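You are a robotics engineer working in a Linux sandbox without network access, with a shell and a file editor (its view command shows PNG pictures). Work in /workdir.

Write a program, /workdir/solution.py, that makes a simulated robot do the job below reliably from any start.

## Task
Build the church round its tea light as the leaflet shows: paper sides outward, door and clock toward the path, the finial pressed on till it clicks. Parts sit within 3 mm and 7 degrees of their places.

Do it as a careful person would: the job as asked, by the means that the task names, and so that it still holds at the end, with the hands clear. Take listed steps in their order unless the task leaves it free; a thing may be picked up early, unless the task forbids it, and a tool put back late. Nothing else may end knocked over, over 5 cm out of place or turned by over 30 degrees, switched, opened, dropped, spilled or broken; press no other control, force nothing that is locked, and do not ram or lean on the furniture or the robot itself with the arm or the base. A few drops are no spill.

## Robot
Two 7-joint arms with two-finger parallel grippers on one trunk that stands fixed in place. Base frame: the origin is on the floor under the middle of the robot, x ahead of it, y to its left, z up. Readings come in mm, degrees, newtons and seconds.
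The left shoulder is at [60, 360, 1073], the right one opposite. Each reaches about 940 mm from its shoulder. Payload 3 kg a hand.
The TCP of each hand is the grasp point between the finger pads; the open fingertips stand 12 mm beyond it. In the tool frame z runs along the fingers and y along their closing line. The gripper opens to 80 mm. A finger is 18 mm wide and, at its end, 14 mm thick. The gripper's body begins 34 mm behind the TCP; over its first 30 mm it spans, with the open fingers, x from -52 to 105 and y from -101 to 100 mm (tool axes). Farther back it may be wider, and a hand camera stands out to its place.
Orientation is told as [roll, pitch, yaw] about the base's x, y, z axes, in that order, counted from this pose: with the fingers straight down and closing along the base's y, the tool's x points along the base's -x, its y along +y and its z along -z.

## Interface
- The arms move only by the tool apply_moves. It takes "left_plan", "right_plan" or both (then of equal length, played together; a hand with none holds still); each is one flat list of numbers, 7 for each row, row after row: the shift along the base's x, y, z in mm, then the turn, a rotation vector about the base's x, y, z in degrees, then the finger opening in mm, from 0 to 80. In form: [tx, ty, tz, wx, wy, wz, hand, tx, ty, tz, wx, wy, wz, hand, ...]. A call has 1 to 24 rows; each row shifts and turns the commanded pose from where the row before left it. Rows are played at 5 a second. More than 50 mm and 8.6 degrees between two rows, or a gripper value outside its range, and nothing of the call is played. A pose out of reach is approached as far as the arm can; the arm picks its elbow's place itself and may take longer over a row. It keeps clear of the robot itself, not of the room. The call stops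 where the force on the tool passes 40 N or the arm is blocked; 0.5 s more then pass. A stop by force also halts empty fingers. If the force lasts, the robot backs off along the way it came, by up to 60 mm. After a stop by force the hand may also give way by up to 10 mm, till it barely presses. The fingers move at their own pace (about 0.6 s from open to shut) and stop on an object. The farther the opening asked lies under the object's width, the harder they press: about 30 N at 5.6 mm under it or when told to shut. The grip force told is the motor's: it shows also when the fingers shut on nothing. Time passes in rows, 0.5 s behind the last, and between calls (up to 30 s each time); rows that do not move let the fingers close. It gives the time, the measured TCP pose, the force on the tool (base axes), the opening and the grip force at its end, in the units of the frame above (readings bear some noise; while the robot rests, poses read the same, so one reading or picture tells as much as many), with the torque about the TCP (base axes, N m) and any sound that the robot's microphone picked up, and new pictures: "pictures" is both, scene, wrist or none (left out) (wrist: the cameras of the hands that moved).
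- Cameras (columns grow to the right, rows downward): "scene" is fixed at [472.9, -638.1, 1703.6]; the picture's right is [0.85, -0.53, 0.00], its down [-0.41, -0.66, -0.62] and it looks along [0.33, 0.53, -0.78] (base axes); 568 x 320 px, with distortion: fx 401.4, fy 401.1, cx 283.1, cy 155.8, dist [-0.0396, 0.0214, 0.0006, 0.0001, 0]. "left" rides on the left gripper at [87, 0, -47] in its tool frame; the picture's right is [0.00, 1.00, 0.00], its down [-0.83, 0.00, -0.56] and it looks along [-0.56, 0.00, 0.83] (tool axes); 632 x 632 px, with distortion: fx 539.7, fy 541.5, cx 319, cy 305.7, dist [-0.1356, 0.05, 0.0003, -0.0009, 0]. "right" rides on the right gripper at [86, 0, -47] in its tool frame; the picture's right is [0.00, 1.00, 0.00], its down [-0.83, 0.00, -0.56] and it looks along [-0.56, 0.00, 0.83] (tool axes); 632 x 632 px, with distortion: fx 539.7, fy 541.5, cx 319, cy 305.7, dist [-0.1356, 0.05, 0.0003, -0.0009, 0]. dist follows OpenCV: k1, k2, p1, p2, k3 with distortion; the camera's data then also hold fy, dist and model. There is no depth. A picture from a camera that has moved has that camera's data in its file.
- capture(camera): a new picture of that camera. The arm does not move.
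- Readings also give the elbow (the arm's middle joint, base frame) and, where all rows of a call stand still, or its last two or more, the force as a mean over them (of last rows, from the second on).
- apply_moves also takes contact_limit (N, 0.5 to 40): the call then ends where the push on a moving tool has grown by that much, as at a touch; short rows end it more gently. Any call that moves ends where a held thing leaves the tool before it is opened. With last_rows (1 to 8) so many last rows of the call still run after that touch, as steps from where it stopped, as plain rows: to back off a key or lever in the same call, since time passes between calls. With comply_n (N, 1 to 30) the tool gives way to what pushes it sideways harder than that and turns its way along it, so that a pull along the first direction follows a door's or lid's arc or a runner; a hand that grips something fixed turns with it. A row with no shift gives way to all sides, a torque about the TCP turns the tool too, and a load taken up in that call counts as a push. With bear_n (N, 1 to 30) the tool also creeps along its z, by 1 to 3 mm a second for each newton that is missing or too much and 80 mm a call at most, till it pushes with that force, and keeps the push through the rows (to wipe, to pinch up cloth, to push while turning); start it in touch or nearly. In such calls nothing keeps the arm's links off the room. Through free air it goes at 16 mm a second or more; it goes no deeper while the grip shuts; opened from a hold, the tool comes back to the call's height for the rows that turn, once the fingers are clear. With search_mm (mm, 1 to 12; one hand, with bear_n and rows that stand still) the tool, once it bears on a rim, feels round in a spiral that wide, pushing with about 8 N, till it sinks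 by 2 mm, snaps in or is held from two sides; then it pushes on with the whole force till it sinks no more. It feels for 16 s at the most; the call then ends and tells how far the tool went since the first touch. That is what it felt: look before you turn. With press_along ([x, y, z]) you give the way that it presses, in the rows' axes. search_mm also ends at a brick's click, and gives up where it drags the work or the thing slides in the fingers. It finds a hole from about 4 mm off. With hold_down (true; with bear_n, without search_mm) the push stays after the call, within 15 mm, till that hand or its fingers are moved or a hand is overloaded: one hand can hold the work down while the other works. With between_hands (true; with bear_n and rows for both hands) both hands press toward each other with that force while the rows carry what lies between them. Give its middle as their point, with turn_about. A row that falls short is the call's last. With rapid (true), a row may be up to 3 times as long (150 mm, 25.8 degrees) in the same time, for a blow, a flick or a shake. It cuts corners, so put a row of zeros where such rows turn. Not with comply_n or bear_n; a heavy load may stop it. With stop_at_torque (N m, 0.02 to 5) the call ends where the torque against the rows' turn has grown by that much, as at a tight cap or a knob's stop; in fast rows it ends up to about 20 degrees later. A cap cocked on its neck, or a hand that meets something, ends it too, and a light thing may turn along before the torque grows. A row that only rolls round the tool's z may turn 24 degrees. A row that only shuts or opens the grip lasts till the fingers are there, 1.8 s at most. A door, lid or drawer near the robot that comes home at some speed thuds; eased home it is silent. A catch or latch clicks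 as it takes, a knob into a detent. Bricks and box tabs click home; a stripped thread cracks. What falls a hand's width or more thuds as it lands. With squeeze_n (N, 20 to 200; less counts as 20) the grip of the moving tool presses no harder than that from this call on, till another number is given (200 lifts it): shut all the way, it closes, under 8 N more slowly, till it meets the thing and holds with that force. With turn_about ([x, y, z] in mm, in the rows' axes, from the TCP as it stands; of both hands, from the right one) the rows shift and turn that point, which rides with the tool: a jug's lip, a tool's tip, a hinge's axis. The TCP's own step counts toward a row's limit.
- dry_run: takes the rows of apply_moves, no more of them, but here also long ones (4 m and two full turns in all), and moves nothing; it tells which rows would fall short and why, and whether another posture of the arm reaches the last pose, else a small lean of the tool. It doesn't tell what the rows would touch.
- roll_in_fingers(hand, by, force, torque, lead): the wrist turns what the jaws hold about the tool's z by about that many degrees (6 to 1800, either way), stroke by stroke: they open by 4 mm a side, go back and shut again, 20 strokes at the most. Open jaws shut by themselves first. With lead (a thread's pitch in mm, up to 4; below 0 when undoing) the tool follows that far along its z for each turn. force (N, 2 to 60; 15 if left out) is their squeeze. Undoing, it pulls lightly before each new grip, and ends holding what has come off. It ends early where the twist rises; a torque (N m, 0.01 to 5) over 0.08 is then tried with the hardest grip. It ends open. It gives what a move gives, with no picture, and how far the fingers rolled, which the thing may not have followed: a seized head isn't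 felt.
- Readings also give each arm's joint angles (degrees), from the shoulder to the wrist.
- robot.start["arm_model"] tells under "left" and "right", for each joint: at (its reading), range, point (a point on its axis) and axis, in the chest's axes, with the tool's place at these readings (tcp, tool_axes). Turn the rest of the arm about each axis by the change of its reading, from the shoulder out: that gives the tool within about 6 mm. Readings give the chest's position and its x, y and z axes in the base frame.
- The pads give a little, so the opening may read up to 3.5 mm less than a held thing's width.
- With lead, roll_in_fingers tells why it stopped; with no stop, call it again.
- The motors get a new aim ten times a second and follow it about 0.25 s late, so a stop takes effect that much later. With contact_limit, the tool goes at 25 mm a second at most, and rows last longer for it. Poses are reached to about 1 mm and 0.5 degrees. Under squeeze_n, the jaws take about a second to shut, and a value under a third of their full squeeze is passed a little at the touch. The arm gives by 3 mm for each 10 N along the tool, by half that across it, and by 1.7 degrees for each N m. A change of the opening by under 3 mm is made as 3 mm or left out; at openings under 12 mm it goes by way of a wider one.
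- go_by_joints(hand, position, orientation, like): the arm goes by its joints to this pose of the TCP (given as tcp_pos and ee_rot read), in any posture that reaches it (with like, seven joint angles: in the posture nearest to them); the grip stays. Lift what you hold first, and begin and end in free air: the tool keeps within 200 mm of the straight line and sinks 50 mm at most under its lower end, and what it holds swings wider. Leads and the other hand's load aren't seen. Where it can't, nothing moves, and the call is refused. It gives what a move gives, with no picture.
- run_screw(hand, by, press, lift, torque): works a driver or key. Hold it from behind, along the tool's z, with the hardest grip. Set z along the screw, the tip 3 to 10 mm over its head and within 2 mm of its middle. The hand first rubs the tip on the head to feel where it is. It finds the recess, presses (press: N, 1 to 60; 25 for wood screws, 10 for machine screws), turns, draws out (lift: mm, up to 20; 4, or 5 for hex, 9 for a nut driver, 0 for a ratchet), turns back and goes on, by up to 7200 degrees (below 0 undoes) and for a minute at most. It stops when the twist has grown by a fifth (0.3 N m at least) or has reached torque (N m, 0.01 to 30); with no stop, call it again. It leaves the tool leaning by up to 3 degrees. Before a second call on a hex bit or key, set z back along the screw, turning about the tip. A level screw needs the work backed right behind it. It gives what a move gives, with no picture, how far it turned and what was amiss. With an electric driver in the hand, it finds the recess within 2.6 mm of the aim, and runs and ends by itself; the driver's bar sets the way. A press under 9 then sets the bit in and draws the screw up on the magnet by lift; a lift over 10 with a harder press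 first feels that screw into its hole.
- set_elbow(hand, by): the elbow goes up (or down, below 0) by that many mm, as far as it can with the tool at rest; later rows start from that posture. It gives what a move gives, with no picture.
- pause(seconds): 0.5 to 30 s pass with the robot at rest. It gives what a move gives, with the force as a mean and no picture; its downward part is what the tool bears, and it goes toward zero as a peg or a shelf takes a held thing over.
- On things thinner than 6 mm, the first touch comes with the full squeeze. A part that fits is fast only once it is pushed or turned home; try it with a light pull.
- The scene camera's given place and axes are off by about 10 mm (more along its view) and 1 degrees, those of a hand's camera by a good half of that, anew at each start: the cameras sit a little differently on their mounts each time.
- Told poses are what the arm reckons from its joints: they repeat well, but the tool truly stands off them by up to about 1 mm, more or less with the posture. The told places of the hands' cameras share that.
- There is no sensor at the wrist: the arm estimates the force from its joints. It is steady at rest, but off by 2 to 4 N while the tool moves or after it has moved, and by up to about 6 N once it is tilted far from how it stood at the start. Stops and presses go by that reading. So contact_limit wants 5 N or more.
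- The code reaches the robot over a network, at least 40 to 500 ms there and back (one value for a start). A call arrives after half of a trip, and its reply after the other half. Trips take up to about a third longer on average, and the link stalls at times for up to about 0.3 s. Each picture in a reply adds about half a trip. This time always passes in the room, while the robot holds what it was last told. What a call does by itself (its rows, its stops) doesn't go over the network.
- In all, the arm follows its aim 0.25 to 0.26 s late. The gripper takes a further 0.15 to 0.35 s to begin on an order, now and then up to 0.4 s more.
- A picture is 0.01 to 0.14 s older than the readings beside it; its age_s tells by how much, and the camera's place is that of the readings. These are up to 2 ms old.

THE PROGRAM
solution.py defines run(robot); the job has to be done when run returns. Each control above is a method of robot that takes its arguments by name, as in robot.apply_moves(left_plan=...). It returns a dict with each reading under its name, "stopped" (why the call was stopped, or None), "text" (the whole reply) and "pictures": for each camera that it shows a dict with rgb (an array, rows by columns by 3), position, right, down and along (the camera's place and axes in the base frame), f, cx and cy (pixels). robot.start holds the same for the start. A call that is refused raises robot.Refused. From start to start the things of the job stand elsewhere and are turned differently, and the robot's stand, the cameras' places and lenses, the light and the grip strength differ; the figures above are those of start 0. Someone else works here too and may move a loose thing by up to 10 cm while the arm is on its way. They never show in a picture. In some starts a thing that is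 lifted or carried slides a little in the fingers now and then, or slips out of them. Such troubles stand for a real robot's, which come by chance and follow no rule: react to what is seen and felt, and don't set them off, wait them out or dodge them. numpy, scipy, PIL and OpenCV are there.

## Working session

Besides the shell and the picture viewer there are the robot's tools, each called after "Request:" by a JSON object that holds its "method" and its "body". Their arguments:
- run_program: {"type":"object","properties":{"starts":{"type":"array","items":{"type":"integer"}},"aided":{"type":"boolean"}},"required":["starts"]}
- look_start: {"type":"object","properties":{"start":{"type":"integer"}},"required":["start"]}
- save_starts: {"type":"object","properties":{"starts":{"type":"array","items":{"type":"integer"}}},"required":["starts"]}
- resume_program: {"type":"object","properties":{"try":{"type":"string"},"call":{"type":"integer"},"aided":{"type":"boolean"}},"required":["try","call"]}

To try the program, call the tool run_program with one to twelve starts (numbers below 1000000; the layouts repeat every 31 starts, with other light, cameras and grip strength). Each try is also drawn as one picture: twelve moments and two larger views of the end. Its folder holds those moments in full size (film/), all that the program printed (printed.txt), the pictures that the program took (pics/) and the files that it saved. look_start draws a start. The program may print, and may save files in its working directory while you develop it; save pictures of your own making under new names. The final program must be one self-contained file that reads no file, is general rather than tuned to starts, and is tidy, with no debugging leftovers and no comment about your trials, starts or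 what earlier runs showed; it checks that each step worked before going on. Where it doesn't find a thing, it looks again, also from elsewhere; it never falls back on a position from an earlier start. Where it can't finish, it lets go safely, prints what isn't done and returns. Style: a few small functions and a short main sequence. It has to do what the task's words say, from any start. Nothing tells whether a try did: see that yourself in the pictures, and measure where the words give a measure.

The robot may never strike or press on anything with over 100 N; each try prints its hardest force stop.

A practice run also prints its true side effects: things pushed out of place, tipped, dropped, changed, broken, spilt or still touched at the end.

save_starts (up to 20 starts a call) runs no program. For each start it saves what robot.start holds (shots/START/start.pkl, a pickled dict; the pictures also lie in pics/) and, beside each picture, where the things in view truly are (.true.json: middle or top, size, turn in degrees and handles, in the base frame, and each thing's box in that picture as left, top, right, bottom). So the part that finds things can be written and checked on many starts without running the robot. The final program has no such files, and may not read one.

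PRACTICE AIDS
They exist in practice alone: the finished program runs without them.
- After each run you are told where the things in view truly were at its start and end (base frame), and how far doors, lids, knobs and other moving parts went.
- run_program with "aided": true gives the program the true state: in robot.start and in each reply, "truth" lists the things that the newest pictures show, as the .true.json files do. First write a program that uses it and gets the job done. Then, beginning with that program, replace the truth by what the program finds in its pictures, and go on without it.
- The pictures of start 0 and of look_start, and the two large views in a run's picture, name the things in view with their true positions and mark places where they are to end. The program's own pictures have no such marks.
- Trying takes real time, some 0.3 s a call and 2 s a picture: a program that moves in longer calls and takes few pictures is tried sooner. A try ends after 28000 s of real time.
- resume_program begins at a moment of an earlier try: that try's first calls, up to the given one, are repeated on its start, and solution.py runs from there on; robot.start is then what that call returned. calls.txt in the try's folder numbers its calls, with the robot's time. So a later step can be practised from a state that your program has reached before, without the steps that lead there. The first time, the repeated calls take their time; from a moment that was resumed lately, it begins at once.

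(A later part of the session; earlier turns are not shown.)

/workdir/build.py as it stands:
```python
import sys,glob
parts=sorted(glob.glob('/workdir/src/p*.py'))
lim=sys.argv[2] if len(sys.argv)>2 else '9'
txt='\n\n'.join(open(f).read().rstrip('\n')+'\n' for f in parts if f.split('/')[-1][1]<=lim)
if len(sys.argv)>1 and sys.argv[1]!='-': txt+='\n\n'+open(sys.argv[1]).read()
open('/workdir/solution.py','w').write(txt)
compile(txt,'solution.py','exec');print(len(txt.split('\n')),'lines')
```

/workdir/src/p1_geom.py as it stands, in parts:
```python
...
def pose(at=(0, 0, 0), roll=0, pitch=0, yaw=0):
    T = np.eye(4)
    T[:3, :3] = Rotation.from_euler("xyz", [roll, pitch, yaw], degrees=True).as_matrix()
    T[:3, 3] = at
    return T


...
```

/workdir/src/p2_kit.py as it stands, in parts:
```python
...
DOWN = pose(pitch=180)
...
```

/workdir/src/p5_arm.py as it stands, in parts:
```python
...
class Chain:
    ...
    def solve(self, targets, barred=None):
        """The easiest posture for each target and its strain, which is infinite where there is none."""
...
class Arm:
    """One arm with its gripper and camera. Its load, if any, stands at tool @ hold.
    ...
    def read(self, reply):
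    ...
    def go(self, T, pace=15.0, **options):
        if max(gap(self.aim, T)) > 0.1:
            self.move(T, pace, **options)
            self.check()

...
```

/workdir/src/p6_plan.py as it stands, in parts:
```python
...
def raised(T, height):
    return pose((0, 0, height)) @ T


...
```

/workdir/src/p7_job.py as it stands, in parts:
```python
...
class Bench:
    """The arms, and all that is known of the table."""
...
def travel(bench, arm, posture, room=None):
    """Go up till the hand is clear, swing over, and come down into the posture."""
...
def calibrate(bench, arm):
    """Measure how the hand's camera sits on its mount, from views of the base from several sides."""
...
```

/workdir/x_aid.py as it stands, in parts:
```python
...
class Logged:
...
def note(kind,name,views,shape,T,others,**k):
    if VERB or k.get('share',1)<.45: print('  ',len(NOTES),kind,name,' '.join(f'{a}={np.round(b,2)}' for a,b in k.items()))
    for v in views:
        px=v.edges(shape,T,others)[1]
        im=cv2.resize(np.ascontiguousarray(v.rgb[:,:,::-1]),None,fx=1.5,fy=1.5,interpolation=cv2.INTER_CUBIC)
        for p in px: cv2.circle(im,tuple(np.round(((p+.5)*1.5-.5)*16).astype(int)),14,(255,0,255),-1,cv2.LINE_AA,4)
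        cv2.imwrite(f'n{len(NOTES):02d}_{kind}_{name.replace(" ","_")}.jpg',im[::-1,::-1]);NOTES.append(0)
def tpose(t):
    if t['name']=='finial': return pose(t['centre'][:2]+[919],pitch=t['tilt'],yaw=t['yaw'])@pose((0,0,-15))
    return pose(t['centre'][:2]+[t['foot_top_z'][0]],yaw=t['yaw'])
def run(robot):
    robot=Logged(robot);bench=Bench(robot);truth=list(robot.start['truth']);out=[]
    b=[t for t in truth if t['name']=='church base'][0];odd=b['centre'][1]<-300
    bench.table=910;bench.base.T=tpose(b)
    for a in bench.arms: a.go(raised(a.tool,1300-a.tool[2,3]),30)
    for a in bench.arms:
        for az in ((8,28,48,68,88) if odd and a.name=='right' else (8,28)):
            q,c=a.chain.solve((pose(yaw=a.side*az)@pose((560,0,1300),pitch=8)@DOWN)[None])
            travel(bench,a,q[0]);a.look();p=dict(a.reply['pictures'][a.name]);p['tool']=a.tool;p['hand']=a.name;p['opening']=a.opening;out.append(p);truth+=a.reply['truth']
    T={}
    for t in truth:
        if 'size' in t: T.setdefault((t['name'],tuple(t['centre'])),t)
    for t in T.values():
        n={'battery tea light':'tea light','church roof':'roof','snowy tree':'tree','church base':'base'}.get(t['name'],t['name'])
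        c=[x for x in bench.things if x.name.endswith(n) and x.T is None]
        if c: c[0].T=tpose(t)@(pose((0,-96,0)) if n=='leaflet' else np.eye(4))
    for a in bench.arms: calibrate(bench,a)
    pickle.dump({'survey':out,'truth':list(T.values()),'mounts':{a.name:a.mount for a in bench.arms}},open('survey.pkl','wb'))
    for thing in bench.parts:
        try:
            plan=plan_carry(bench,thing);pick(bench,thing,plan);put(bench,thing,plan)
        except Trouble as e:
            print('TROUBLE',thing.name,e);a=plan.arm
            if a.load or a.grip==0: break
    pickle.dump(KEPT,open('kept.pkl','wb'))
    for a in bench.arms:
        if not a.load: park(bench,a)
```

View /workdir/my/a.png

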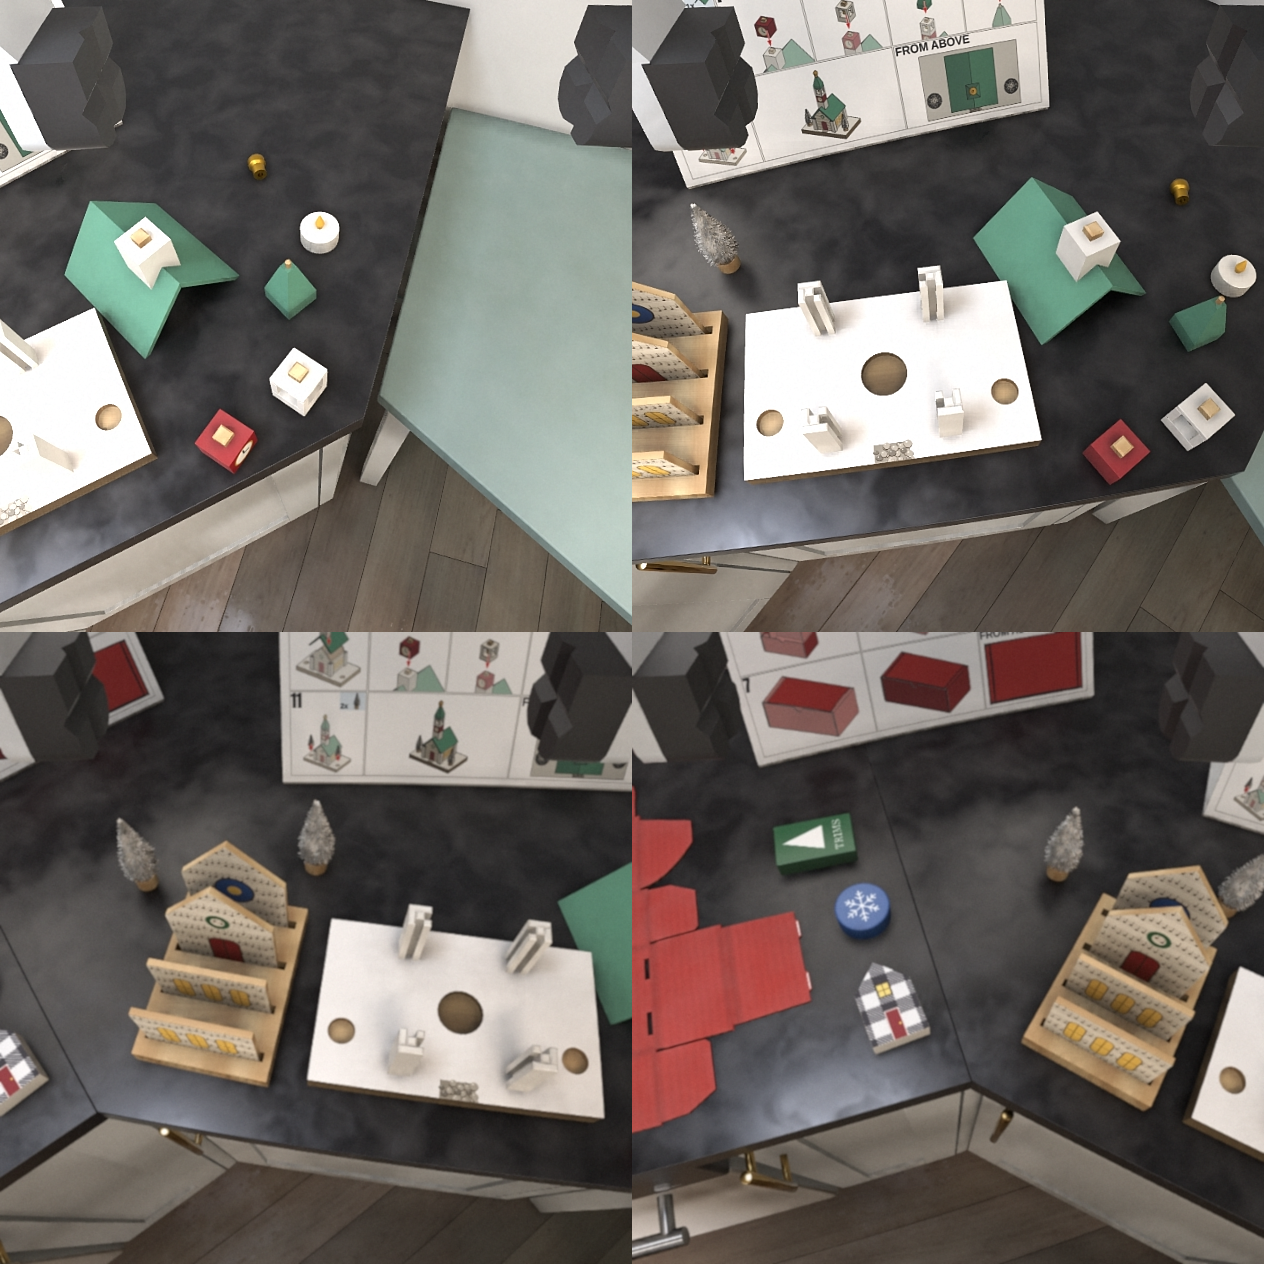

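```bash
cd /workdir && python3 - <<'E'
s=open('x_aid.py').read()
a=s.index('def run(robot):')
head=s[:a]
body='''def run(robot):
    robot=Logged(robot);bench=Bench(robot);truth=list(robot.start['truth']);out=[]
    b=[t for t in truth if t['name']=='church base'][0];odd=b['centre'][1]<-300
    bench.table=910;bench.base.T=tpose(b)
    plain=Arm.look;kind=['survey']
    def look(a):
        v=plain(a);p=dict(a.reply['pictures'][a.name]);p.update(tool=a.tool,hand=a.name,opening=a.opening,kind=kind[0]);out.append(p);truth.extend(a.reply['truth']);return v
    Arm.look=look
    for a in bench.arms: a.go(raised(a.tool,1300-a.tool[2,3]),30)
    for a in bench.arms:
        for az in ((8,28,48,68,88) if odd else (8,28,48)):
            q,c=a.chain.solve((pose(yaw=a.side*az)@pose((560,0,1300),pitch=8)@DOWN)[None])
            kind[0]=az;travel(bench,a,q[0]);a.look()
    T={}
    for t in truth:
        if 'size' in t: T.setdefault((t['name'],tuple(t['centre'])),t)
    for t in T.values():
        n={'battery tea light':'tea light','church roof':'roof','snowy tree':'tree','church base':'base'}.get(t['name'],t['name'])
        c=[x for x in bench.things if x.name.endswith(n) and x.T is None]
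        if c: c[0].T=tpose(t)@(pose((0,-96,0)) if n=='leaflet' else np.eye(4))
    kind[0]='cal'
    for a in bench.arms: calibrate(bench,a)
    pickle.dump({'survey':out,'truth':list(T.values()),'all':truth,'mounts':{a.name:a.mount for a in bench.arms},'base':bench.base.T},open('survey.pkl','wb'))
'''
head=head.replace("    for v in views:\n        px=v.edges","    for v in []:\n        px=v.edges")
open('x_sv2.py','w').write(head+body)
E
python3 build.py x_sv2.py
```

```text
981 lines
```

Request:
{"method": "run_program", "body": {"starts": [31,32,33,34,35,36,37,38,39,40,41,42], "aided": true}}

```text
start 31: the program ran to its end; ended at 83 s after 46 calls; force stops 0; side effects: none; picture: runs/014_start31/film.png
truly, at the start (base frame, mm): church base middle [652.0, -32.0, 951.0], turned -90.0 degrees; battery tea light middle [562.0, -196.0, 928.0], turned 26.0 degrees; window wall middle [598.0, 233.0, 949.0], turned -115.0 degrees; window wall middle [636.0, 215.0, 949.0], turned -115.0 degrees; red door gable middle [674.0, 197.0, 975.0], turned -115.0 degrees; blue window gable middle [712.0, 179.0, 975.0], turned -115.0 degrees; church roof middle [705.0, -244.0, 955.0], turned -90.0 degrees; clock block middle [766.0, -364.0, 929.0], turned 34.0 degrees; belfry middle [632.0, -359.0, 934.0], turned 50.0 degrees; spire middle [896.0, -335.0, 941.0], turned -126.0 degrees; snowy tree middle [682.0, 354.0, 957.0], turned 13.0 degrees; snowy tree middle [753.0, 300.0, 957.0], turned 166.0 degrees; finial middle [818.0, -333.0, 919.0], turned -25.0 degrees; wall holder middle [655.0, 206.0, 919.0], turned -115.0 degrees; house ornament middle [552.0, 354.0, 919.0], turned -40.0 degrees; glitter tin middle [620.0, 422.0, 919.0],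 turned -45.0 degrees
truly, at the end (base frame, mm): church base middle [652.0, -32.0, 951.0], turned -90.0 degrees; battery tea light middle [562.0, -196.0, 928.0], turned 26.0 degrees; window wall middle [598.0, 233.0, 949.0], turned -115.0 degrees; window wall middle [636.0, 215.0, 949.0], turned -115.0 degrees; red door gable middle [674.0, 197.0, 975.0], turned -115.0 degrees; blue window gable middle [712.0, 179.0, 975.0], turned -115.0 degrees; church roof middle [705.0, -244.0, 955.0], turned -90.0 degrees; clock block middle [766.0, -364.0, 929.0], turned 34.0 degrees; belfry middle [632.0, -359.0, 934.0], turned 50.0 degrees; spire middle [896.0, -335.0, 941.0], turned -126.0 degrees; snowy tree middle [682.0, 354.0, 957.0], turned 13.0 degrees; snowy tree middle [753.0, 300.0, 957.0], turned 166.0 degrees; finial middle [818.0, -333.0, 919.0], turned -25.0 degrees; wall holder middle [655.0, 206.0, 919.0], turned -115.0 degrees; leaflet middle [1005.0, -52.0, 1043.0], turned -84.0 degrees; house ornament middle [552.0, 354.0, 919.0], turned -40.0 degrees
truly, parts that move: red mailer right inner wall turns from 90 (shut) to 0 (open) degrees: 0 at the start, 0 to 0 on the way, 0 at the end; red mailer front wall turns from 90 (shut) to 0 (open) degrees: 0 at the start, 0 to 0 on the way, 0 at the end; red mailer left front ear turns from 90 (shut) to 0 (open) degrees: -0 at the start, -0 to -0 on the way, -0 at the end; red mailer right front ear turns from 90 (shut) to 0 (open) degrees: -0 at the start, -0 to -0 on the way, -0 at the end; red mailer right outer wall turns from 90 (shut) to 0 (open) degrees: -0 at the start, -0 to -0 on the way, -0 at the end

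start 32: the program ran to its end; ended at 90 s after 45 calls; force stops 0; side effects: none; picture: runs/014_start32/film.png
truly, at the start (base frame, mm): church base middle [652.0, -32.0, 951.0], turned -90.0 degrees; battery tea light middle [574.0, -212.0, 928.0], turned -55.0 degrees; window wall middle [595.0, 201.0, 949.0], turned -105.0 degrees; window wall middle [636.0, 190.0, 949.0], turned -105.0 degrees; red door gable middle [676.0, 179.0, 975.0], turned -105.0 degrees; blue window gable middle [717.0, 169.0, 975.0], turned -105.0 degrees; church roof middle [705.0, -244.0, 955.0], turned -90.0 degrees; clock block middle [603.0, -293.0, 929.0], turned -56.0 degrees; belfry middle [848.0, -354.0, 934.0], turned 95.0 degrees; spire middle [662.0, -385.0, 941.0], turned -133.0 degrees; snowy tree middle [690.0, 370.0, 957.0], turned 101.0 degrees; snowy tree middle [847.0, 113.0, 957.0], turned -171.0 degrees; finial middle [776.0, -450.0, 919.0], turned 138.0 degrees; wall holder middle [656.0, 185.0, 919.0], turned -105.0 degrees; house ornament middle [552.0, 354.0, 919.0], turned -40.0 degrees
truly, at the end (base frame, mm): church base middle [652.0, -32.0, 951.0], turned -90.0 degrees; battery tea light middle [574.0, -212.0, 928.0], turned -55.0 degrees; window wall middle [595.0, 201.0, 949.0], turned -105.0 degrees; window wall middle [636.0, 190.0, 949.0], turned -105.0 degrees; red door gable middle [676.0, 179.0, 975.0], turned -105.0 degrees; blue window gable middle [717.0, 169.0, 975.0], turned -105.0 degrees; church roof middle [705.0, -244.0, 955.0], turned -90.0 degrees; clock block middle [603.0, -293.0, 929.0], turned -56.0 degrees; belfry middle [848.0, -354.0, 934.0], turned 95.0 degrees; spire middle [662.0, -385.0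, 941.0], turned -133.0 degrees; snowy tree middle [690.0, 370.0, 957.0], turned 101.0 degrees; snowy tree middle [847.0, 113.0, 957.0], turned -171.0 degrees; finial middle [776.0, -450.0, 919.0], turned 138.0 degrees; wall holder middle [656.0, 185.0, 919.0], turned -105.0 degrees; leaflet middle [1021.0, -94.0, 1043.0], turned -92.0 degrees; house ornament middle [552.0, 354.0, 919.0], turned -40.0 degrees
truly, parts that move: red mailer front wall turns from 90 (shut) to 0 (open) degrees: 0 at the start, 0 to 0 on the way, 0 at the end; red mailer right front ear turns from 90 (shut) to 0 (open) degrees: -0 at the start, -0 to -0 on the way, -0 at the end; red mailer right inner wall turns from 90 (shut) to 0 (open) degrees: 0 at the start, 0 to 0 on the way, 0 at the end; red mailer right wall top turns from 90 (shut) to 0 (open) degrees: 0 at the start, 0 to 0 on the way, 0 at the end; red mailer right outer wall turns from 90 (shut) to 0 (open) degrees: -0 at the start, -0 to -0 on the way, -0 at the end

start 33: the program ran to its end; ended at 83 s after 43 calls; force stops 0; side effects: none; picture: runs/014_start33/film.png
truly, at the start (base frame, mm): church base middle [652.0, -32.0, 951.0], turned -90.0 degrees; battery tea light middle [707.0, -376.0, 928.0], turned 99.0 degrees; window wall middle [593.0, 177.0, 949.0], turned -93.0 degrees; window wall middle [635.0, 175.0, 949.0], turned -93.0 degrees; red door gable middle [677.0, 173.0, 975.0], turned -93.0 degrees; blue window gable middle [719.0, 171.0, 975.0], turned -93.0 degrees; church roof middle [748.0, -209.0, 955.0], turned -71.0 degrees; clock block middle [559.0, -210.0, 929.0], turned -61.0 degrees; belfry middle [575.0, -285.0, 934.0], turned 117.0 degrees; spire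 middle [660.0, -320.0, 941.0], turned 104.0 degrees; snowy tree middle [796.0, 113.0, 957.0], turned -48.0 degrees; snowy tree middle [755.0, 278.0, 957.0], turned -147.0 degrees; finial middle [816.0, -359.0, 919.0], turned -12.0 degrees; wall holder middle [656.0, 174.0, 919.0], turned -93.0 degrees; house ornament middle [552.0, 354.0, 919.0], turned -40.0 degrees; glitter tin middle [620.0, 422.0, 919.0], turned -45.0 degrees
truly, at the end (base frame, mm): church base middle [652.0, -32.0, 951.0], turned -90.0 degrees; battery tea light middle [707.0, -376.0, 928.0], turned 99.0 degrees; window wall middle [593.0, 177.0, 949.0], turned -93.0 degrees; window wall middle [635.0, 175.0, 949.0], turned -93.0 degrees; red door gable middle [677.0, 173.0, 975.0], turned -93.0 degrees; blue window gable middle [719.0, 171.0, 975.0], turned -93.0 degrees; church roof middle [748.0, -209.0, 955.0], turned -71.0 degrees; clock block middle [559.0, -210.0, 929.0], turned -61.0 degrees; belfry middle [575.0, -285.0, 934.0], turned 117.0 degrees; spire middle [660.0, -320.0, 941.0], turned 104.0 degrees; snowy tree middle [796.0, 113.0, 957.0], turned -48.0 degrees; finial middle [816.0, -359.0, 919.0], turned -12.0 degrees; wall holder middle [656.0, 174.0, 919.0], turned -93.0 degrees; leaflet middle [1027.0, -30.0, 1043.0], turned -82.0 degrees
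truly, parts that move: red mailer right outer wall turns from 90 (shut) to 0 (open) degrees: -0 at the start, -0 to -0 on the way, -0 at the end; red mailer right wall top turns from 90 (shut) to 0 (open) degrees: 0 at the start, 0 to 0 on the way, 0 at the end; red mailer left outer wall turns from 90 (shut) to 0 (open) degrees: -0 at the start, -0 to -0 on the way, -0 at the end; red mailer right inner wall turns from 90 (shut) to 0 (open) degrees: 0 at the start, 0 to 0 on the way, 0 at the end; red mailer right front ear turns from 90 (shut) to 0 (open) degrees: -0 at the start, -0 to -0 on the way, -0 at the end; red mailer front wall turns from 90 (shut) to 0 (open) degrees: 0 at the start, 0 to 0 on the way, 0 at the end

start 34: the program ran to its end; ended at 85 s after 45 calls; force stops 0; side effects: none; picture: runs/014_start34/film.png
truly, at the start (base frame, mm): church base middle [652.0, -32.0, 951.0], turned -90.0 degrees; battery tea light middle [743.0, -458.0, 928.0], turned 88.0 degrees; window wall middle [591.0, 185.0, 949.0], turned -90.0 degrees; window wall middle [633.0, 185.0, 949.0], turned -90.0 degrees; red door gable middle [675.0, 185.0, 975.0], turned -90.0 degrees; blue window gable middle [717.0, 185.0, 975.0], turned -90.0 degrees; church roof middle [728.0, -244.0, 955.0], turned -81.0 degrees; clock block middle [587.0, -275.0, 929.0], turned -82.0 degrees; belfry middle [595.0, -345.0, 934.0], turned -95.0 degrees; spire middle [820.0, -399.0, 941.0], turned 42.0 degrees; snowy tree middle [785.0, 382.0, 957.0], turned 137.0 degrees; snowy tree middle [791.0, 114.0, 957.0], turned -77.0 degrees; finial middle [662.0, -444.0, 919.0], turned -178.0 degrees; wall holder middle [654.0, 185.0, 919.0], turned -90.0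 degrees; house ornament middle [552.0, 354.0, 919.0], turned -40.0 degrees; glitter tin middle [620.0, 422.0, 919.0], turned -45.0 degrees
truly, at the end (base frame, mm): church base middle [652.0, -32.0, 951.0], turned -90.0 degrees; battery tea light middle [743.0, -458.0, 928.0], turned 88.0 degrees; window wall middle [591.0, 185.0, 949.0], turned -90.0 degrees; window wall middle [633.0, 185.0, 949.0], turned -90.0 degrees; red door gable middle [675.0, 185.0, 975.0], turned -90.0 degrees; blue window gable middle [717.0, 185.0, 975.0], turned -90.0 degrees; church roof middle [728.0, -244.0, 955.0], turned -81.0 degrees; clock block middle [587.0, -275.0, 929.0], turned -82.0 degrees; belfry middle [595.0, -345.0, 934.0], turned -95.0 degrees; spire middle [820.0, -399.0, 941.0], turned 42.0 degrees; snowy tree middle [791.0, 114.0, 957.0], turned -77.0 degrees; finial middle [662.0, -444.0, 919.0], turned -178.0 degrees; wall holder middle [654.0, 185.0, 919.0], turned -90.0 degrees; leaflet middle [1025.0, -17.0, 1043.0], turned -100.0 degrees; house ornament middle [552.0, 354.0, 919.0], turned -40.0 degrees
truly, parts that move: red mailer front wall turns from 90 (shut) to 0 (open) degrees: 0 at the start, 0 to 0 on the way, 0 at the end; red mailer right front ear turns from 90 (shut) to 0 (open) degrees: -0 at the start, -0 to -0 on the way, -0 at the end; red mailer right inner wall turns from 90 (shut) to 0 (open) degrees: 0 at the start, 0 to 0 on the way, 0 at the end; red mailer right outer wall turns from 90 (shut) to 0 (open) degrees: -0 at the start, -0 to -0 on the way, -0 at the end

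start 35: the program ran to its end; ended at 86 s after 46 calls; force stops 0; side effects: none; picture: runs/014_start35/film.png
truly, at the start (base frame, mm): church base middle [652.0, -32.0, 951.0], turned -90.0 degrees; battery tea light middle [582.0, -202.0, 928.0], turned -49.0 degrees; window wall middle [643.0, 187.0, 949.0], turned -108.0 degrees; window wall middle [683.0, 174.0, 949.0], turned -108.0 degrees; red door gable middle [723.0, 161.0, 975.0], turned -108.0 degrees; blue window gable middle [763.0, 149.0, 975.0], turned -108.0 degrees; church roof middle [718.0, -230.0, 955.0], turned -99.0 degrees; clock block middle [587.0, -302.0, 929.0], turned -80.0 degrees; belfry middle [662.0, -355.0, 934.0], turned -83.0 degrees; spire middle [880.0, -378.0, 941.0], turned -8.0 degrees; snowy tree middle [667.0, 355.0, 957.0], turned -79.0 degrees; snowy tree middle [891.0, 266.0, 957.0], turned -152.0 degrees; finial middle [726.0, -422.0, 919.0], turned 10.0 degrees; wall holder middle [703.0, 168.0, 919.0], turned -108.0 degrees; leaflet middle [992.0, -34.0, 1043.0], turned -88.0 degrees
truly, at the end (base frame, mm): church base middle [652.0, -32.0, 951.0], turned -90.0 degrees; battery tea light middle [582.0, -202.0, 928.0], turned -49.0 degrees; window wall middle [643.0, 187.0, 949.0], turned -108.0 degrees; window wall middle [683.0, 174.0, 949.0], turned -108.0 degrees; red door gable middle [723.0, 161.0, 975.0], turned -108.0 degrees; blue window gable middle [763.0, 149.0, 975.0], turned -108.0 degrees; church roof middle [718.0, -230.0, 955.0], turned -99.0 degrees; clock block middle [587.0, -302.0, 929.0], turned -80.0 degrees; belfry middle [662.0, -355.0, 934.0], turned -83.0 degrees; spire middle [880.0, -378.0, 941.0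], turned -8.0 degrees; snowy tree middle [891.0, 266.0, 957.0], turned -152.0 degrees; finial middle [726.0, -422.0, 919.0], turned 10.0 degrees; wall holder middle [703.0, 168.0, 919.0], turned -108.0 degrees; leaflet middle [992.0, -34.0, 1043.0], turned -88.0 degrees; house ornament middle [552.0, 354.0, 919.0], turned -40.0 degrees
truly, parts that move: red mailer left outer wall turns from 90 (shut) to 0 (open) degrees: -0 at the start, -0 to -0 on the way, -0 at the end; red mailer back wall turns from 90 (shut) to 0 (open) degrees: -0 at the start, -0 to -0 on the way, -0 at the end; red mailer right inner wall turns from 90 (shut) to 0 (open) degrees: 0 at the start, 0 to 0 on the way, 0 at the end; red mailer right front ear turns from 90 (shut) to 0 (open) degrees: -0 at the start, -0 to -0 on the way, -0 at the end; red mailer front wall turns from 90 (shut) to 0 (open) degrees: 0 at the start, 0 to 0 on the way, 0 at the end; red mailer right outer wall turns from 90 (shut) to 0 (open) degrees: -0 at the start, -0 to -0 on the way, -0 at the end

start 36: the program ran to its end; ended at 82 s after 47 calls; force stops 0; side effects: none; picture: runs/014_start36/film.png
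truly, at the start (base frame, mm): church base middle [652.0, -32.0, 951.0], turned -90.0 degrees; battery tea light middle [561.0, -189.0, 928.0], turned 66.0 degrees; window wall middle [591.0, 180.0, 949.0], turned -83.0 degrees; window wall middle [633.0, 185.0, 949.0], turned -83.0 degrees; red door gable middle [675.0, 190.0, 975.0], turned -83.0 degrees; blue window gable middle [716.0, 195.0, 975.0], turned -83.0 degrees; church roof middle [780.0, -269.0, 955.0], turned 27.0 degrees; clock block middle [611.0, -252.0, 929.0], turned -55.0 degrees; belfry middle [664.0, -340.0, 934.0], turned 85.0 degrees; spire middle [870.0, -414.0, 941.0], turned 7.0 degrees; snowy tree middle [835.0, 271.0, 957.0], turned -42.0 degrees; snowy tree middle [754.0, 313.0, 957.0], turned 164.0 degrees; finial middle [728.0, -410.0, 919.0], turned 50.0 degrees; wall holder middle [654.0, 188.0, 919.0], turned -83.0 degrees; house ornament middle [551.0, 354.0, 919.0], turned -40.0 degrees; glitter tin middle [620.0, 422.0, 919.0], turned -45.0 degrees
truly, at the end (base frame, mm): church base middle [652.0, -32.0, 951.0], turned -90.0 degrees; battery tea light middle [561.0, -189.0, 928.0], turned 66.0 degrees; window wall middle [591.0, 180.0, 949.0], turned -83.0 degrees; window wall middle [633.0, 185.0, 949.0], turned -83.0 degrees; red door gable middle [675.0, 190.0, 975.0], turned -83.0 degrees; blue window gable middle [716.0, 195.0, 975.0], turned -83.0 degrees; church roof middle [780.0, -269.0, 955.0], turned 27.0 degrees; clock block middle [611.0, -252.0, 929.0], turned -55.0 degrees; belfry middle [664.0, -340.0, 934.0], turned 85.0 degrees; spire middle [870.0, -414.0, 941.0], turned 7.0 degrees; finial middle [728.0, -410.0, 919.0], turned 50.0 degrees; wall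 holder middle [654.0, 188.0, 919.0], turned -83.0 degrees; leaflet middle [954.0, -9.0, 1043.0], turned -76.0 degrees; house ornament middle [551.0, 354.0, 919.0], turned -40.0 degrees
truly, parts that move: red mailer right inner wall turns from 90 (shut) to 0 (open) degrees: 0 at the start, 0 to 0 on the way, 0 at the end; red mailer front wall turns from 90 (shut) to 0 (open) degrees: 0 at the start, 0 to 0 on the way, 0 at the end; red mailer left front ear turns from 90 (shut) to 0 (open) degrees: -0 at the start, -0 to -0 on the way, -0 at the end; red mailer right front ear turns from 90 (shut) to 0 (open) degrees: -0 at the start, -0 to -0 on the way, -0 at the end; red mailer right outer wall turns from 90 (shut) to 0 (open) degrees: -0 at the start, -0 to -0 on the way, -0 at the end

start 37: the program ran to its end; ended at 85 s after 49 calls; force stops 0; side effects: none; picture: runs/014_start37/film.png
truly, at the start (base frame, mm): church base middle [652.0, -32.0, 951.0], turned -90.0 degrees; battery tea light middle [900.0, -295.0, 928.0], turned -150.0 degrees; window wall middle [646.0, 192.0, 949.0], turned -97.0 degrees; window wall middle [687.0, 187.0, 949.0], turned -97.0 degrees; red door gable middle [729.0, 181.0, 975.0], turned -97.0 degrees; blue window gable middle [771.0, 176.0, 975.0], turned -97.0 degrees; church roof middle [716.0, -270.0, 955.0], turned -126.0 degrees; clock block middle [587.0, -275.0, 929.0], turned -82.0 degrees; belfry middle [578.0, -357.0, 934.0], turned -90.0 degrees; spire middle [651.0, -376.0, 941.0], turned -78.0 degrees; snowy tree middle [854.0, 234.0, 957.0], turned -166.0 degrees; snowy tree middle [788.0, 297.0, 957.0], turned 53.0 degrees; finial middle [801.0, -427.0, 919.0], turned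 68.0 degrees; wall holder middle [708.0, 184.0, 919.0], turned -97.0 degrees; house ornament middle [552.0, 354.0, 919.0], turned -40.0 degrees
truly, at the end (base frame, mm): church base middle [652.0, -32.0, 951.0], turned -90.0 degrees; battery tea light middle [900.0, -295.0, 928.0], turned -150.0 degrees; window wall middle [646.0, 192.0, 949.0], turned -97.0 degrees; window wall middle [687.0, 187.0, 949.0], turned -97.0 degrees; red door gable middle [729.0, 181.0, 975.0], turned -97.0 degrees; blue window gable middle [771.0, 176.0, 975.0], turned -97.0 degrees; church roof middle [716.0, -270.0, 955.0], turned -126.0 degrees; clock block middle [587.0, -275.0, 929.0], turned -82.0 degrees; belfry middle [578.0, -357.0, 934.0], turned -90.0 degrees; spire middle [651.0, -376.0, 941.0], turned -78.0 degrees; finial middle [801.0, -427.0, 919.0], turned 68.0 degrees; wall holder middle [708.0, 184.0, 919.0], turned -97.0 degrees; leaflet middle [1018.0, 1.0, 1043.0], turned -93.0 degrees; house ornament middle [552.0, 354.0, 919.0], turned -40.0 degrees
truly, parts that move: red mailer front wall turns from 90 (shut) to 0 (open) degrees: 0 at the start, 0 to 0 on the way, 0 at the end; red mailer back wall turns from 90 (shut) to 0 (open) degrees: -0 at the start, -0 to -0 on the way, -0 at the end; red mailer right inner wall turns from 90 (shut) to 0 (open) degrees: 0 at the start, 0 to 0 on the way, 0 at the end; red mailer right front ear turns from 90 (shut) to 0 (open) degrees: -0 at the start, -0 to -0 on the way, -0 at the end; red mailer right outer wall turns from 90 (shut) to 0 (open) degrees: -0 at the start, -0 to -0 on the way, -0 at the end

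start 38: the program ran to its end; ended at 86 s after 45 calls; force stops 0; side effects: none; picture: runs/014_start38/film.png
truly, at the start (base frame, mm): church base middle [652.0, -32.0, 951.0], turned -90.0 degrees; battery tea light middle [587.0, -204.0, 928.0], turned -45.0 degrees; window wall middle [618.0, 196.0, 949.0], turned -75.0 degrees; window wall middle [659.0, 207.0, 949.0], turned -75.0 degrees; red door gable middle [699.0, 218.0, 975.0], turned -75.0 degrees; blue window gable middle [740.0, 229.0, 975.0], turned -75.0 degrees; church roof middle [705.0, -244.0, 955.0], turned -90.0 degrees; clock block middle [584.0, -307.0, 929.0], turned 31.0 degrees; belfry middle [874.0, -322.0, 934.0], turned 111.0 degrees; spire middle [673.0, -394.0, 941.0], turned -67.0 degrees; snowy tree middle [868.0, 304.0, 957.0], turned 39.0 degrees; snowy tree middle [790.0, 379.0, 957.0], turned 80.0 degrees; finial middle [752.0, -452.0, 919.0], turned -148.0 degrees; wall holder middle [679.0, 212.0, 919.0], turned -75.0 degrees; house ornament middle [552.0, 354.0, 919.0], turned -40.0 degrees; glitter tin middle [620.0, 422.0, 919.0], turned -45.0 degrees
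truly, at the end (base frame, mm): church base middle [652.0, -32.0, 951.0], turned -90.0 degrees; battery tea light middle [587.0, -204.0, 928.0], turned -45.0 degrees; window wall middle [618.0, 196.0, 949.0], turned -75.0 degrees; window wall middle [659.0, 207.0, 949.0], turned -75.0 degrees; red door gable middle [699.0, 218.0, 975.0], turned -75.0 degrees; blue window gable middle [740.0, 229.0, 975.0], turned -75.0 degrees; church roof middle [705.0, -244.0, 955.0], turned -90.0 degrees; clock block middle [584.0, -307.0, 929.0], turned 31.0 degrees; belfry middle [874.0, -322.0, 934.0], turned 111.0 degrees; spire middle [673.0, -394.0, 941.0], turned -67.0 degrees; finial middle [752.0, -452.0, 919.0], turned -148.0 degrees; wall holder middle [679.0, 212.0, 919.0], turned -75.0 degrees; leaflet middle [975.0, -45.0, 1043.0], turned -82.0 degrees; house ornament middle [552.0, 354.0, 919.0], turned -40.0 degrees
truly, parts that move: red mailer right inner wall turns from 90 (shut) to 0 (open) degrees: 0 at the start, 0 to 0 on the way, 0 at the end; red mailer front wall turns from 90 (shut) to 0 (open) degrees: 0 at the start, 0 to 0 on the way, 0 at the end; red mailer right front ear turns from 90 (shut) to 0 (open) degrees: -0 at the start, -0 to -0 on the way, -0 at the end; red mailer right outer wall turns from 90 (shut) to 0 (open) degrees: -0 at the start, -0 to -0 on the way, -0 at the end

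start 39: the program ran to its end; ended at 96 s after 45 calls; force stops 0; side effects: none; picture: runs/014_start39/film.png
truly, at the start (base frame, mm): church base middle [723.0, -32.0, 951.0], turned -90.0 degrees; battery tea light middle [648.0, -208.0, 928.0], turned -50.0 degrees; window wall middle [748.0, 192.0, 949.0], turned -79.0 degrees; window wall middle [789.0, 200.0, 949.0], turned -79.0 degrees; red door gable middle [830.0, 208.0, 975.0], turned -79.0 degrees; blue window gable middle [871.0, 216.0, 975.0], turned -79.0 degrees; church roof middle [772.0, -256.0, 955.0], turned -90.0 degrees; clock block middle [657.0, -316.0, 929.0], turned 38.0 degrees; belfry middle [788.0, -418.0, 934.0], turned -118.0 degrees; spire middle [702.0, -391.0, 941.0], turned 47.0 degrees; snowy tree middle [639.0, 262.0, 957.0], turned -145.0 degrees; snowy tree middle [880.0, 412.0, 957.0], turned 119.0 degrees; finial middle [793.0, -495.0, 919.0], turned -60.0 degrees; wall holder middle [809.0, 204.0, 919.0], turned -79.0 degrees; house ornament middle [622.0, 354.0, 919.0], turned -40.0 degrees; glitter tin middle [691.0, 422.0, 919.0], turned -45.0 degrees
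truly, at the end (base frame, mm): church base middle [723.0, -32.0, 951.0], turned -90.0 degrees; battery tea light middle [648.0, -208.0, 928.0], turned -50.0 degrees; window wall middle [748.0, 192.0, 949.0], turned -79.0 degrees; window wall middle [789.0, 200.0, 949.0], turned -79.0 degrees; red door gable middle [830.0, 208.0, 975.0], turned -79.0 degrees; blue window gable middle [871.0, 216.0, 975.0], turned -79.0 degrees; church roof middle [772.0, -256.0, 955.0], turned -90.0 degrees; clock block middle [657.0, -316.0, 929.0], turned 38.0 degrees; belfry middle [788.0, -418.0, 934.0], turned -118.0 degrees; spire middle [702.0, -391.0, 941.0], turned 47.0 degrees; snowy tree middle [639.0, 262.0, 957.0], turned -145.0 degrees; snowy tree middle [880.0, 412.0, 957.0], turned 119.0 degrees; finial middle [793.0, -495.0, 919.0], turned -60.0 degrees; wall holder middle [809.0, 204.0, 919.0], turned -79.0 degrees; leaflet middle [1030.0, -12.0, 1043.0], turned -105.0 degrees; house ornament middle [622.0, 354.0, 919.0], turned -40.0 degrees
truly, parts that move: red mailer right front ear turns from 90 (shut) to 0 (open) degrees: -0 at the start, -0 to -0 on the way, -0 at the end; red mailer right inner wall turns from 90 (shut) to 0 (open) degrees: 0 at the start, 0 to 0 on the way, 0 at the end; red mailer front wall turns from 90 (shut) to 0 (open) degrees: 0 at the start, 0 to 0 on the way, 0 at the end; red mailer right outer wall turns from 90 (shut) to 0 (open) degrees: -0 at the start, -0 to -0 on the way, -0 at the end; red mailer left front ear turns from 90 (shut) to 0 (open) degrees: -0 at the start, -0 to -0 on the way, -0 at the end

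start 40: the program ran to its end; ended at 94 s after 47 calls; force stops 0; side effects: none; picture: runs/014_start40/film.png
truly, at the start (base frame, mm): church base middle [711.0, -87.0, 951.0], turned -90.0 degrees; battery tea light middle [673.0, -431.0, 928.0], turned -32.0 degrees; window wall middle [633.0, 210.0, 949.0], turned -114.0 degrees; window wall middle [671.0, 193.0, 949.0], turned -114.0 degrees; red door gable middle [709.0, 176.0, 975.0], turned -114.0 degrees; blue window gable middle [748.0, 159.0, 975.0], turned -114.0 degrees; church roof middle [839.0, -319.0, 955.0], turned -48.0 degrees; clock block middle [909.0, -439.0, 929.0], turned -26.0 degrees; belfry middle [647.0, -284.0, 934.0], turned 15.0 degrees; spire middle [698.0, -359.0, 941.0], turned 5.0 degrees; snowy tree middle [854.0, 196.0, 957.0], turned -40.0 degrees; snowy tree middle [820.0, 298.0, 957.0], turned 29.0 degrees; finial middle [592.0, -307.0, 919.0], turned 137.0 degrees; wall holder middle [690.0, 184.0, 919.0], turned -114.0 degrees; house ornament middle [587.0, 318.0, 919.0], turned -40.0 degrees; red mailer right front ear middle [445.0, 440.0, 911.0], turned to -0.0 degrees (shut 90.0, open 0.0)
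truly, at the end (base frame, mm): church base middle [711.0, -87.0, 951.0], turned -90.0 degrees; battery tea light middle [673.0, -431.0, 928.0], turned -32.0 degrees; window wall middle [633.0, 210.0, 949.0], turned -114.0 degrees; window wall middle [671.0, 193.0, 949.0], turned -114.0 degrees; red door gable middle [709.0, 176.0, 975.0], turned -114.0 degrees; blue window gable middle [748.0, 159.0, 975.0], turned -114.0 degrees; church roof middle [839.0, -319.0, 955.0], turned -48.0 degrees; clock block middle [909.0, -439.0, 929.0], turned -26.0 degrees; belfry middle [647.0, -284.0, 934.0], turned 15.0 degrees; spire middle [698.0, -359.0, 941.0], turned 5.0 degrees; snowy tree middle [854.0, 196.0, 957.0], turned -40.0 degrees; snowy tree middle [820.0, 298.0, 957.0], turned 29.0 degrees; finial middle [592.0, -307.0, 919.0], turned 137.0 degrees; wall holder middle [690.0, 184.0, 919.0], turned -114.0 degrees
truly, parts that move: red mailer right front ear turns from 90 (shut) to 0 (open) degrees: -0 at the start, -0 to -0 on the way, -0 at the end; red mailer right outer wall turns from 90 (shut) to 0 (open) degrees: -0 at the start, -0 to -0 on the way, -0 at the end; red mailer front wall turns from 90 (shut) to 0 (open) degrees: 0 at the start, 0 to 0 on the way, 0 at the end; red mailer right wall top turns from 90 (shut) to 0 (open) degrees: 0 at the start, 0 to 0 on the way, 0 at the end; red mailer left front ear turns from 90 (shut) to 0 (open) degrees: -0 at the start, -0 to -0 on the way, -0 at the end; red mailer right inner wall turns from 90 (shut) to 0 (open) degrees: 0 at the start, 0 to 0 on the way, 0 at the end

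start 41: the program ran to its end; ended at 84 s after 43 calls; force stops 0; side effects: none; picture: runs/014_start41/film.png
truly, at the start (base frame, mm): church base middle [652.0, -32.0, 951.0], turned -90.0 degrees; battery tea light middle [568.0, -200.0, 928.0], turned -75.0 degrees; window wall middle [677.0, 170.0, 949.0], turned -64.0 degrees; window wall middle [715.0, 188.0, 949.0], turned -64.0 degrees; red door gable middle [753.0, 207.0, 975.0], turned -64.0 degrees; blue window gable middle [790.0, 225.0, 975.0], turned -64.0 degrees; church roof middle [742.0, -223.0, 955.0], turned -73.0 degrees; clock block middle [843.0, -433.0, 929.0], turned -59.0 degrees; belfry middle [639.0, -315.0, 934.0], turned -156.0 degrees; spire middle [862.0, -349.0, 941.0], turned -43.0 degrees; snowy tree middle [639.0, 302.0, 957.0], turned 86.0 degrees; snowy tree middle [789.0, 388.0, 957.0], turned -77.0 degrees; finial middle [572.0, -288.0, 919.0], turned -101.0 degrees; house ornament middle [552.0, 354.0, 919.0], turned -40.0 degrees; wall holder middle [734.0, 197.0, 919.0], turned -64.0 degrees; glitter tin middle [620.0, 422.0, 919.0], turned -45.0 degrees
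truly, at the end (base frame, mm): church base middle [652.0, -32.0, 951.0], turned -90.0 degrees; battery tea light middle [568.0, -200.0, 928.0], turned -75.0 degrees; window wall middle [677.0, 170.0, 949.0], turned -64.0 degrees; window wall middle [715.0, 188.0, 949.0], turned -64.0 degrees; red door gable middle [753.0, 207.0, 975.0], turned -64.0 degrees; blue window gable middle [790.0, 225.0, 975.0], turned -64.0 degrees; church roof middle [742.0, -223.0, 955.0], turned -73.0 degrees; clock block middle [843.0, -433.0, 929.0], turned -59.0 degrees; belfry middle [639.0, -315.0, 934.0], turned -156.0 degrees; spire middle [862.0, -349.0, 941.0], turned -43.0 degrees; snowy tree middle [639.0, 302.0, 957.0], turned 86.0 degrees; snowy tree middle [789.0, 388.0, 957.0], turned -77.0 degrees; finial middle [572.0, -288.0, 919.0], turned -101.0 degrees; wall holder middle [734.0, 197.0, 919.0], turned -64.0 degrees; leaflet middle [1044.0, -25.0, 1043.0], turned -72.0 degrees; house ornament middle [552.0, 354.0, 919.0], turned -40.0 degrees
truly, parts that move: red mailer front wall turns from 90 (shut) to 0 (open) degrees: 0 at the start, 0 to 0 on the way, 0 at the end; red mailer right front ear turns from 90 (shut) to 0 (open) degrees: -0 at the start, -0 to -0 on the way, -0 at the end; red mailer right inner wall turns from 90 (shut) to 0 (open) degrees: 0 at the start, 0 to 0 on the way, 0 at the end; red mailer right outer wall turns from 90 (shut) to 0 (open) degrees: -0 at the start, -0 to -0 on the way, -0 at the end

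start 42: the program ran to its end; ended at 96 s after 44 calls; force stops 0; side effects: none; picture: runs/014_start42/film.png
truly, at the start (base frame, mm): church base middle [652.0, -32.0, 951.0], turned -90.0 degrees; battery tea light middle [858.0, -337.0, 928.0], turned -164.0 degrees; window wall middle [625.0, 217.0, 949.0], turned -117.0 degrees; window wall middle [662.0, 198.0, 949.0], turned -117.0 degrees; red door gable middle [700.0, 179.0, 975.0], turned -117.0 degrees; blue window gable middle [737.0, 159.0, 975.0], turned -117.0 degrees; church roof middle [737.0, -256.0, 955.0], turned -106.0 degrees; clock block middle [559.0, -187.0, 929.0], turned -171.0 degrees; belfry middle [575.0, -287.0, 934.0], turned -86.0 degrees; spire middle [667.0, -383.0, 941.0], turned -75.0 degrees; snowy tree middle [795.0, 242.0, 957.0], turned 136.0 degrees; snowy tree middle [877.0, 299.0, 957.0], turned -36.0 degrees; finial middle [831.0, -410.0, 919.0], turned -31.0 degrees; wall holder middle [681.0, 188.0, 919.0], turned -117.0 degrees; house ornament middle [552.0, 354.0, 919.0], turned -40.0 degrees
truly, at the end (base frame, mm): church base middle [652.0, -32.0, 951.0], turned -90.0 degrees; battery tea light middle [858.0, -337.0, 928.0], turned -164.0 degrees; window wall middle [625.0, 217.0, 949.0], turned -117.0 degrees; window wall middle [662.0, 198.0, 949.0], turned -117.0 degrees; red door gable middle [700.0, 179.0, 975.0], turned -117.0 degrees; blue window gable middle [737.0, 159.0, 975.0], turned -117.0 degrees; church roof middle [737.0, -256.0, 955.0], turned -106.0 degrees; clock block middle [559.0, -187.0, 929.0], turned -171.0 degrees; belfry middle [575.0, -287.0, 934.0], turned -86.0 degrees; spire middle [667.0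, -383.0, 941.0], turned -75.0 degrees; snowy tree middle [795.0, 242.0, 957.0], turned 136.0 degrees; snowy tree middle [877.0, 299.0, 957.0], turned -36.0 degrees; finial middle [831.0, -410.0, 919.0], turned -31.0 degrees; wall holder middle [681.0, 188.0, 919.0], turned -117.0 degrees; leaflet middle [977.0, 7.0, 1043.0], turned -102.0 degrees; house ornament middle [552.0, 354.0, 919.0], turned -40.0 degrees
truly, parts that move: red mailer right inner wall turns from 90 (shut) to 0 (open) degrees: 0 at the start, 0 to 0 on the way, 0 at the end; red mailer right outer wall turns from 90 (shut) to 0 (open) degrees: -0 at the start, -0 to -0 on the way, -0 at the end; red mailer right wall top turns from 90 (shut) to 0 (open) degrees: 0 at the start, 0 to 0 on the way, 0 at the end; red mailer right front ear turns from 90 (shut) to 0 (open) degrees: -0 at the start, -0 to -0 on the way, -0 at the end; red mailer front wall turns from 90 (shut) to 0 (open) degrees: 0 at the start, 0 to 0 on the way, 0 at the end
```

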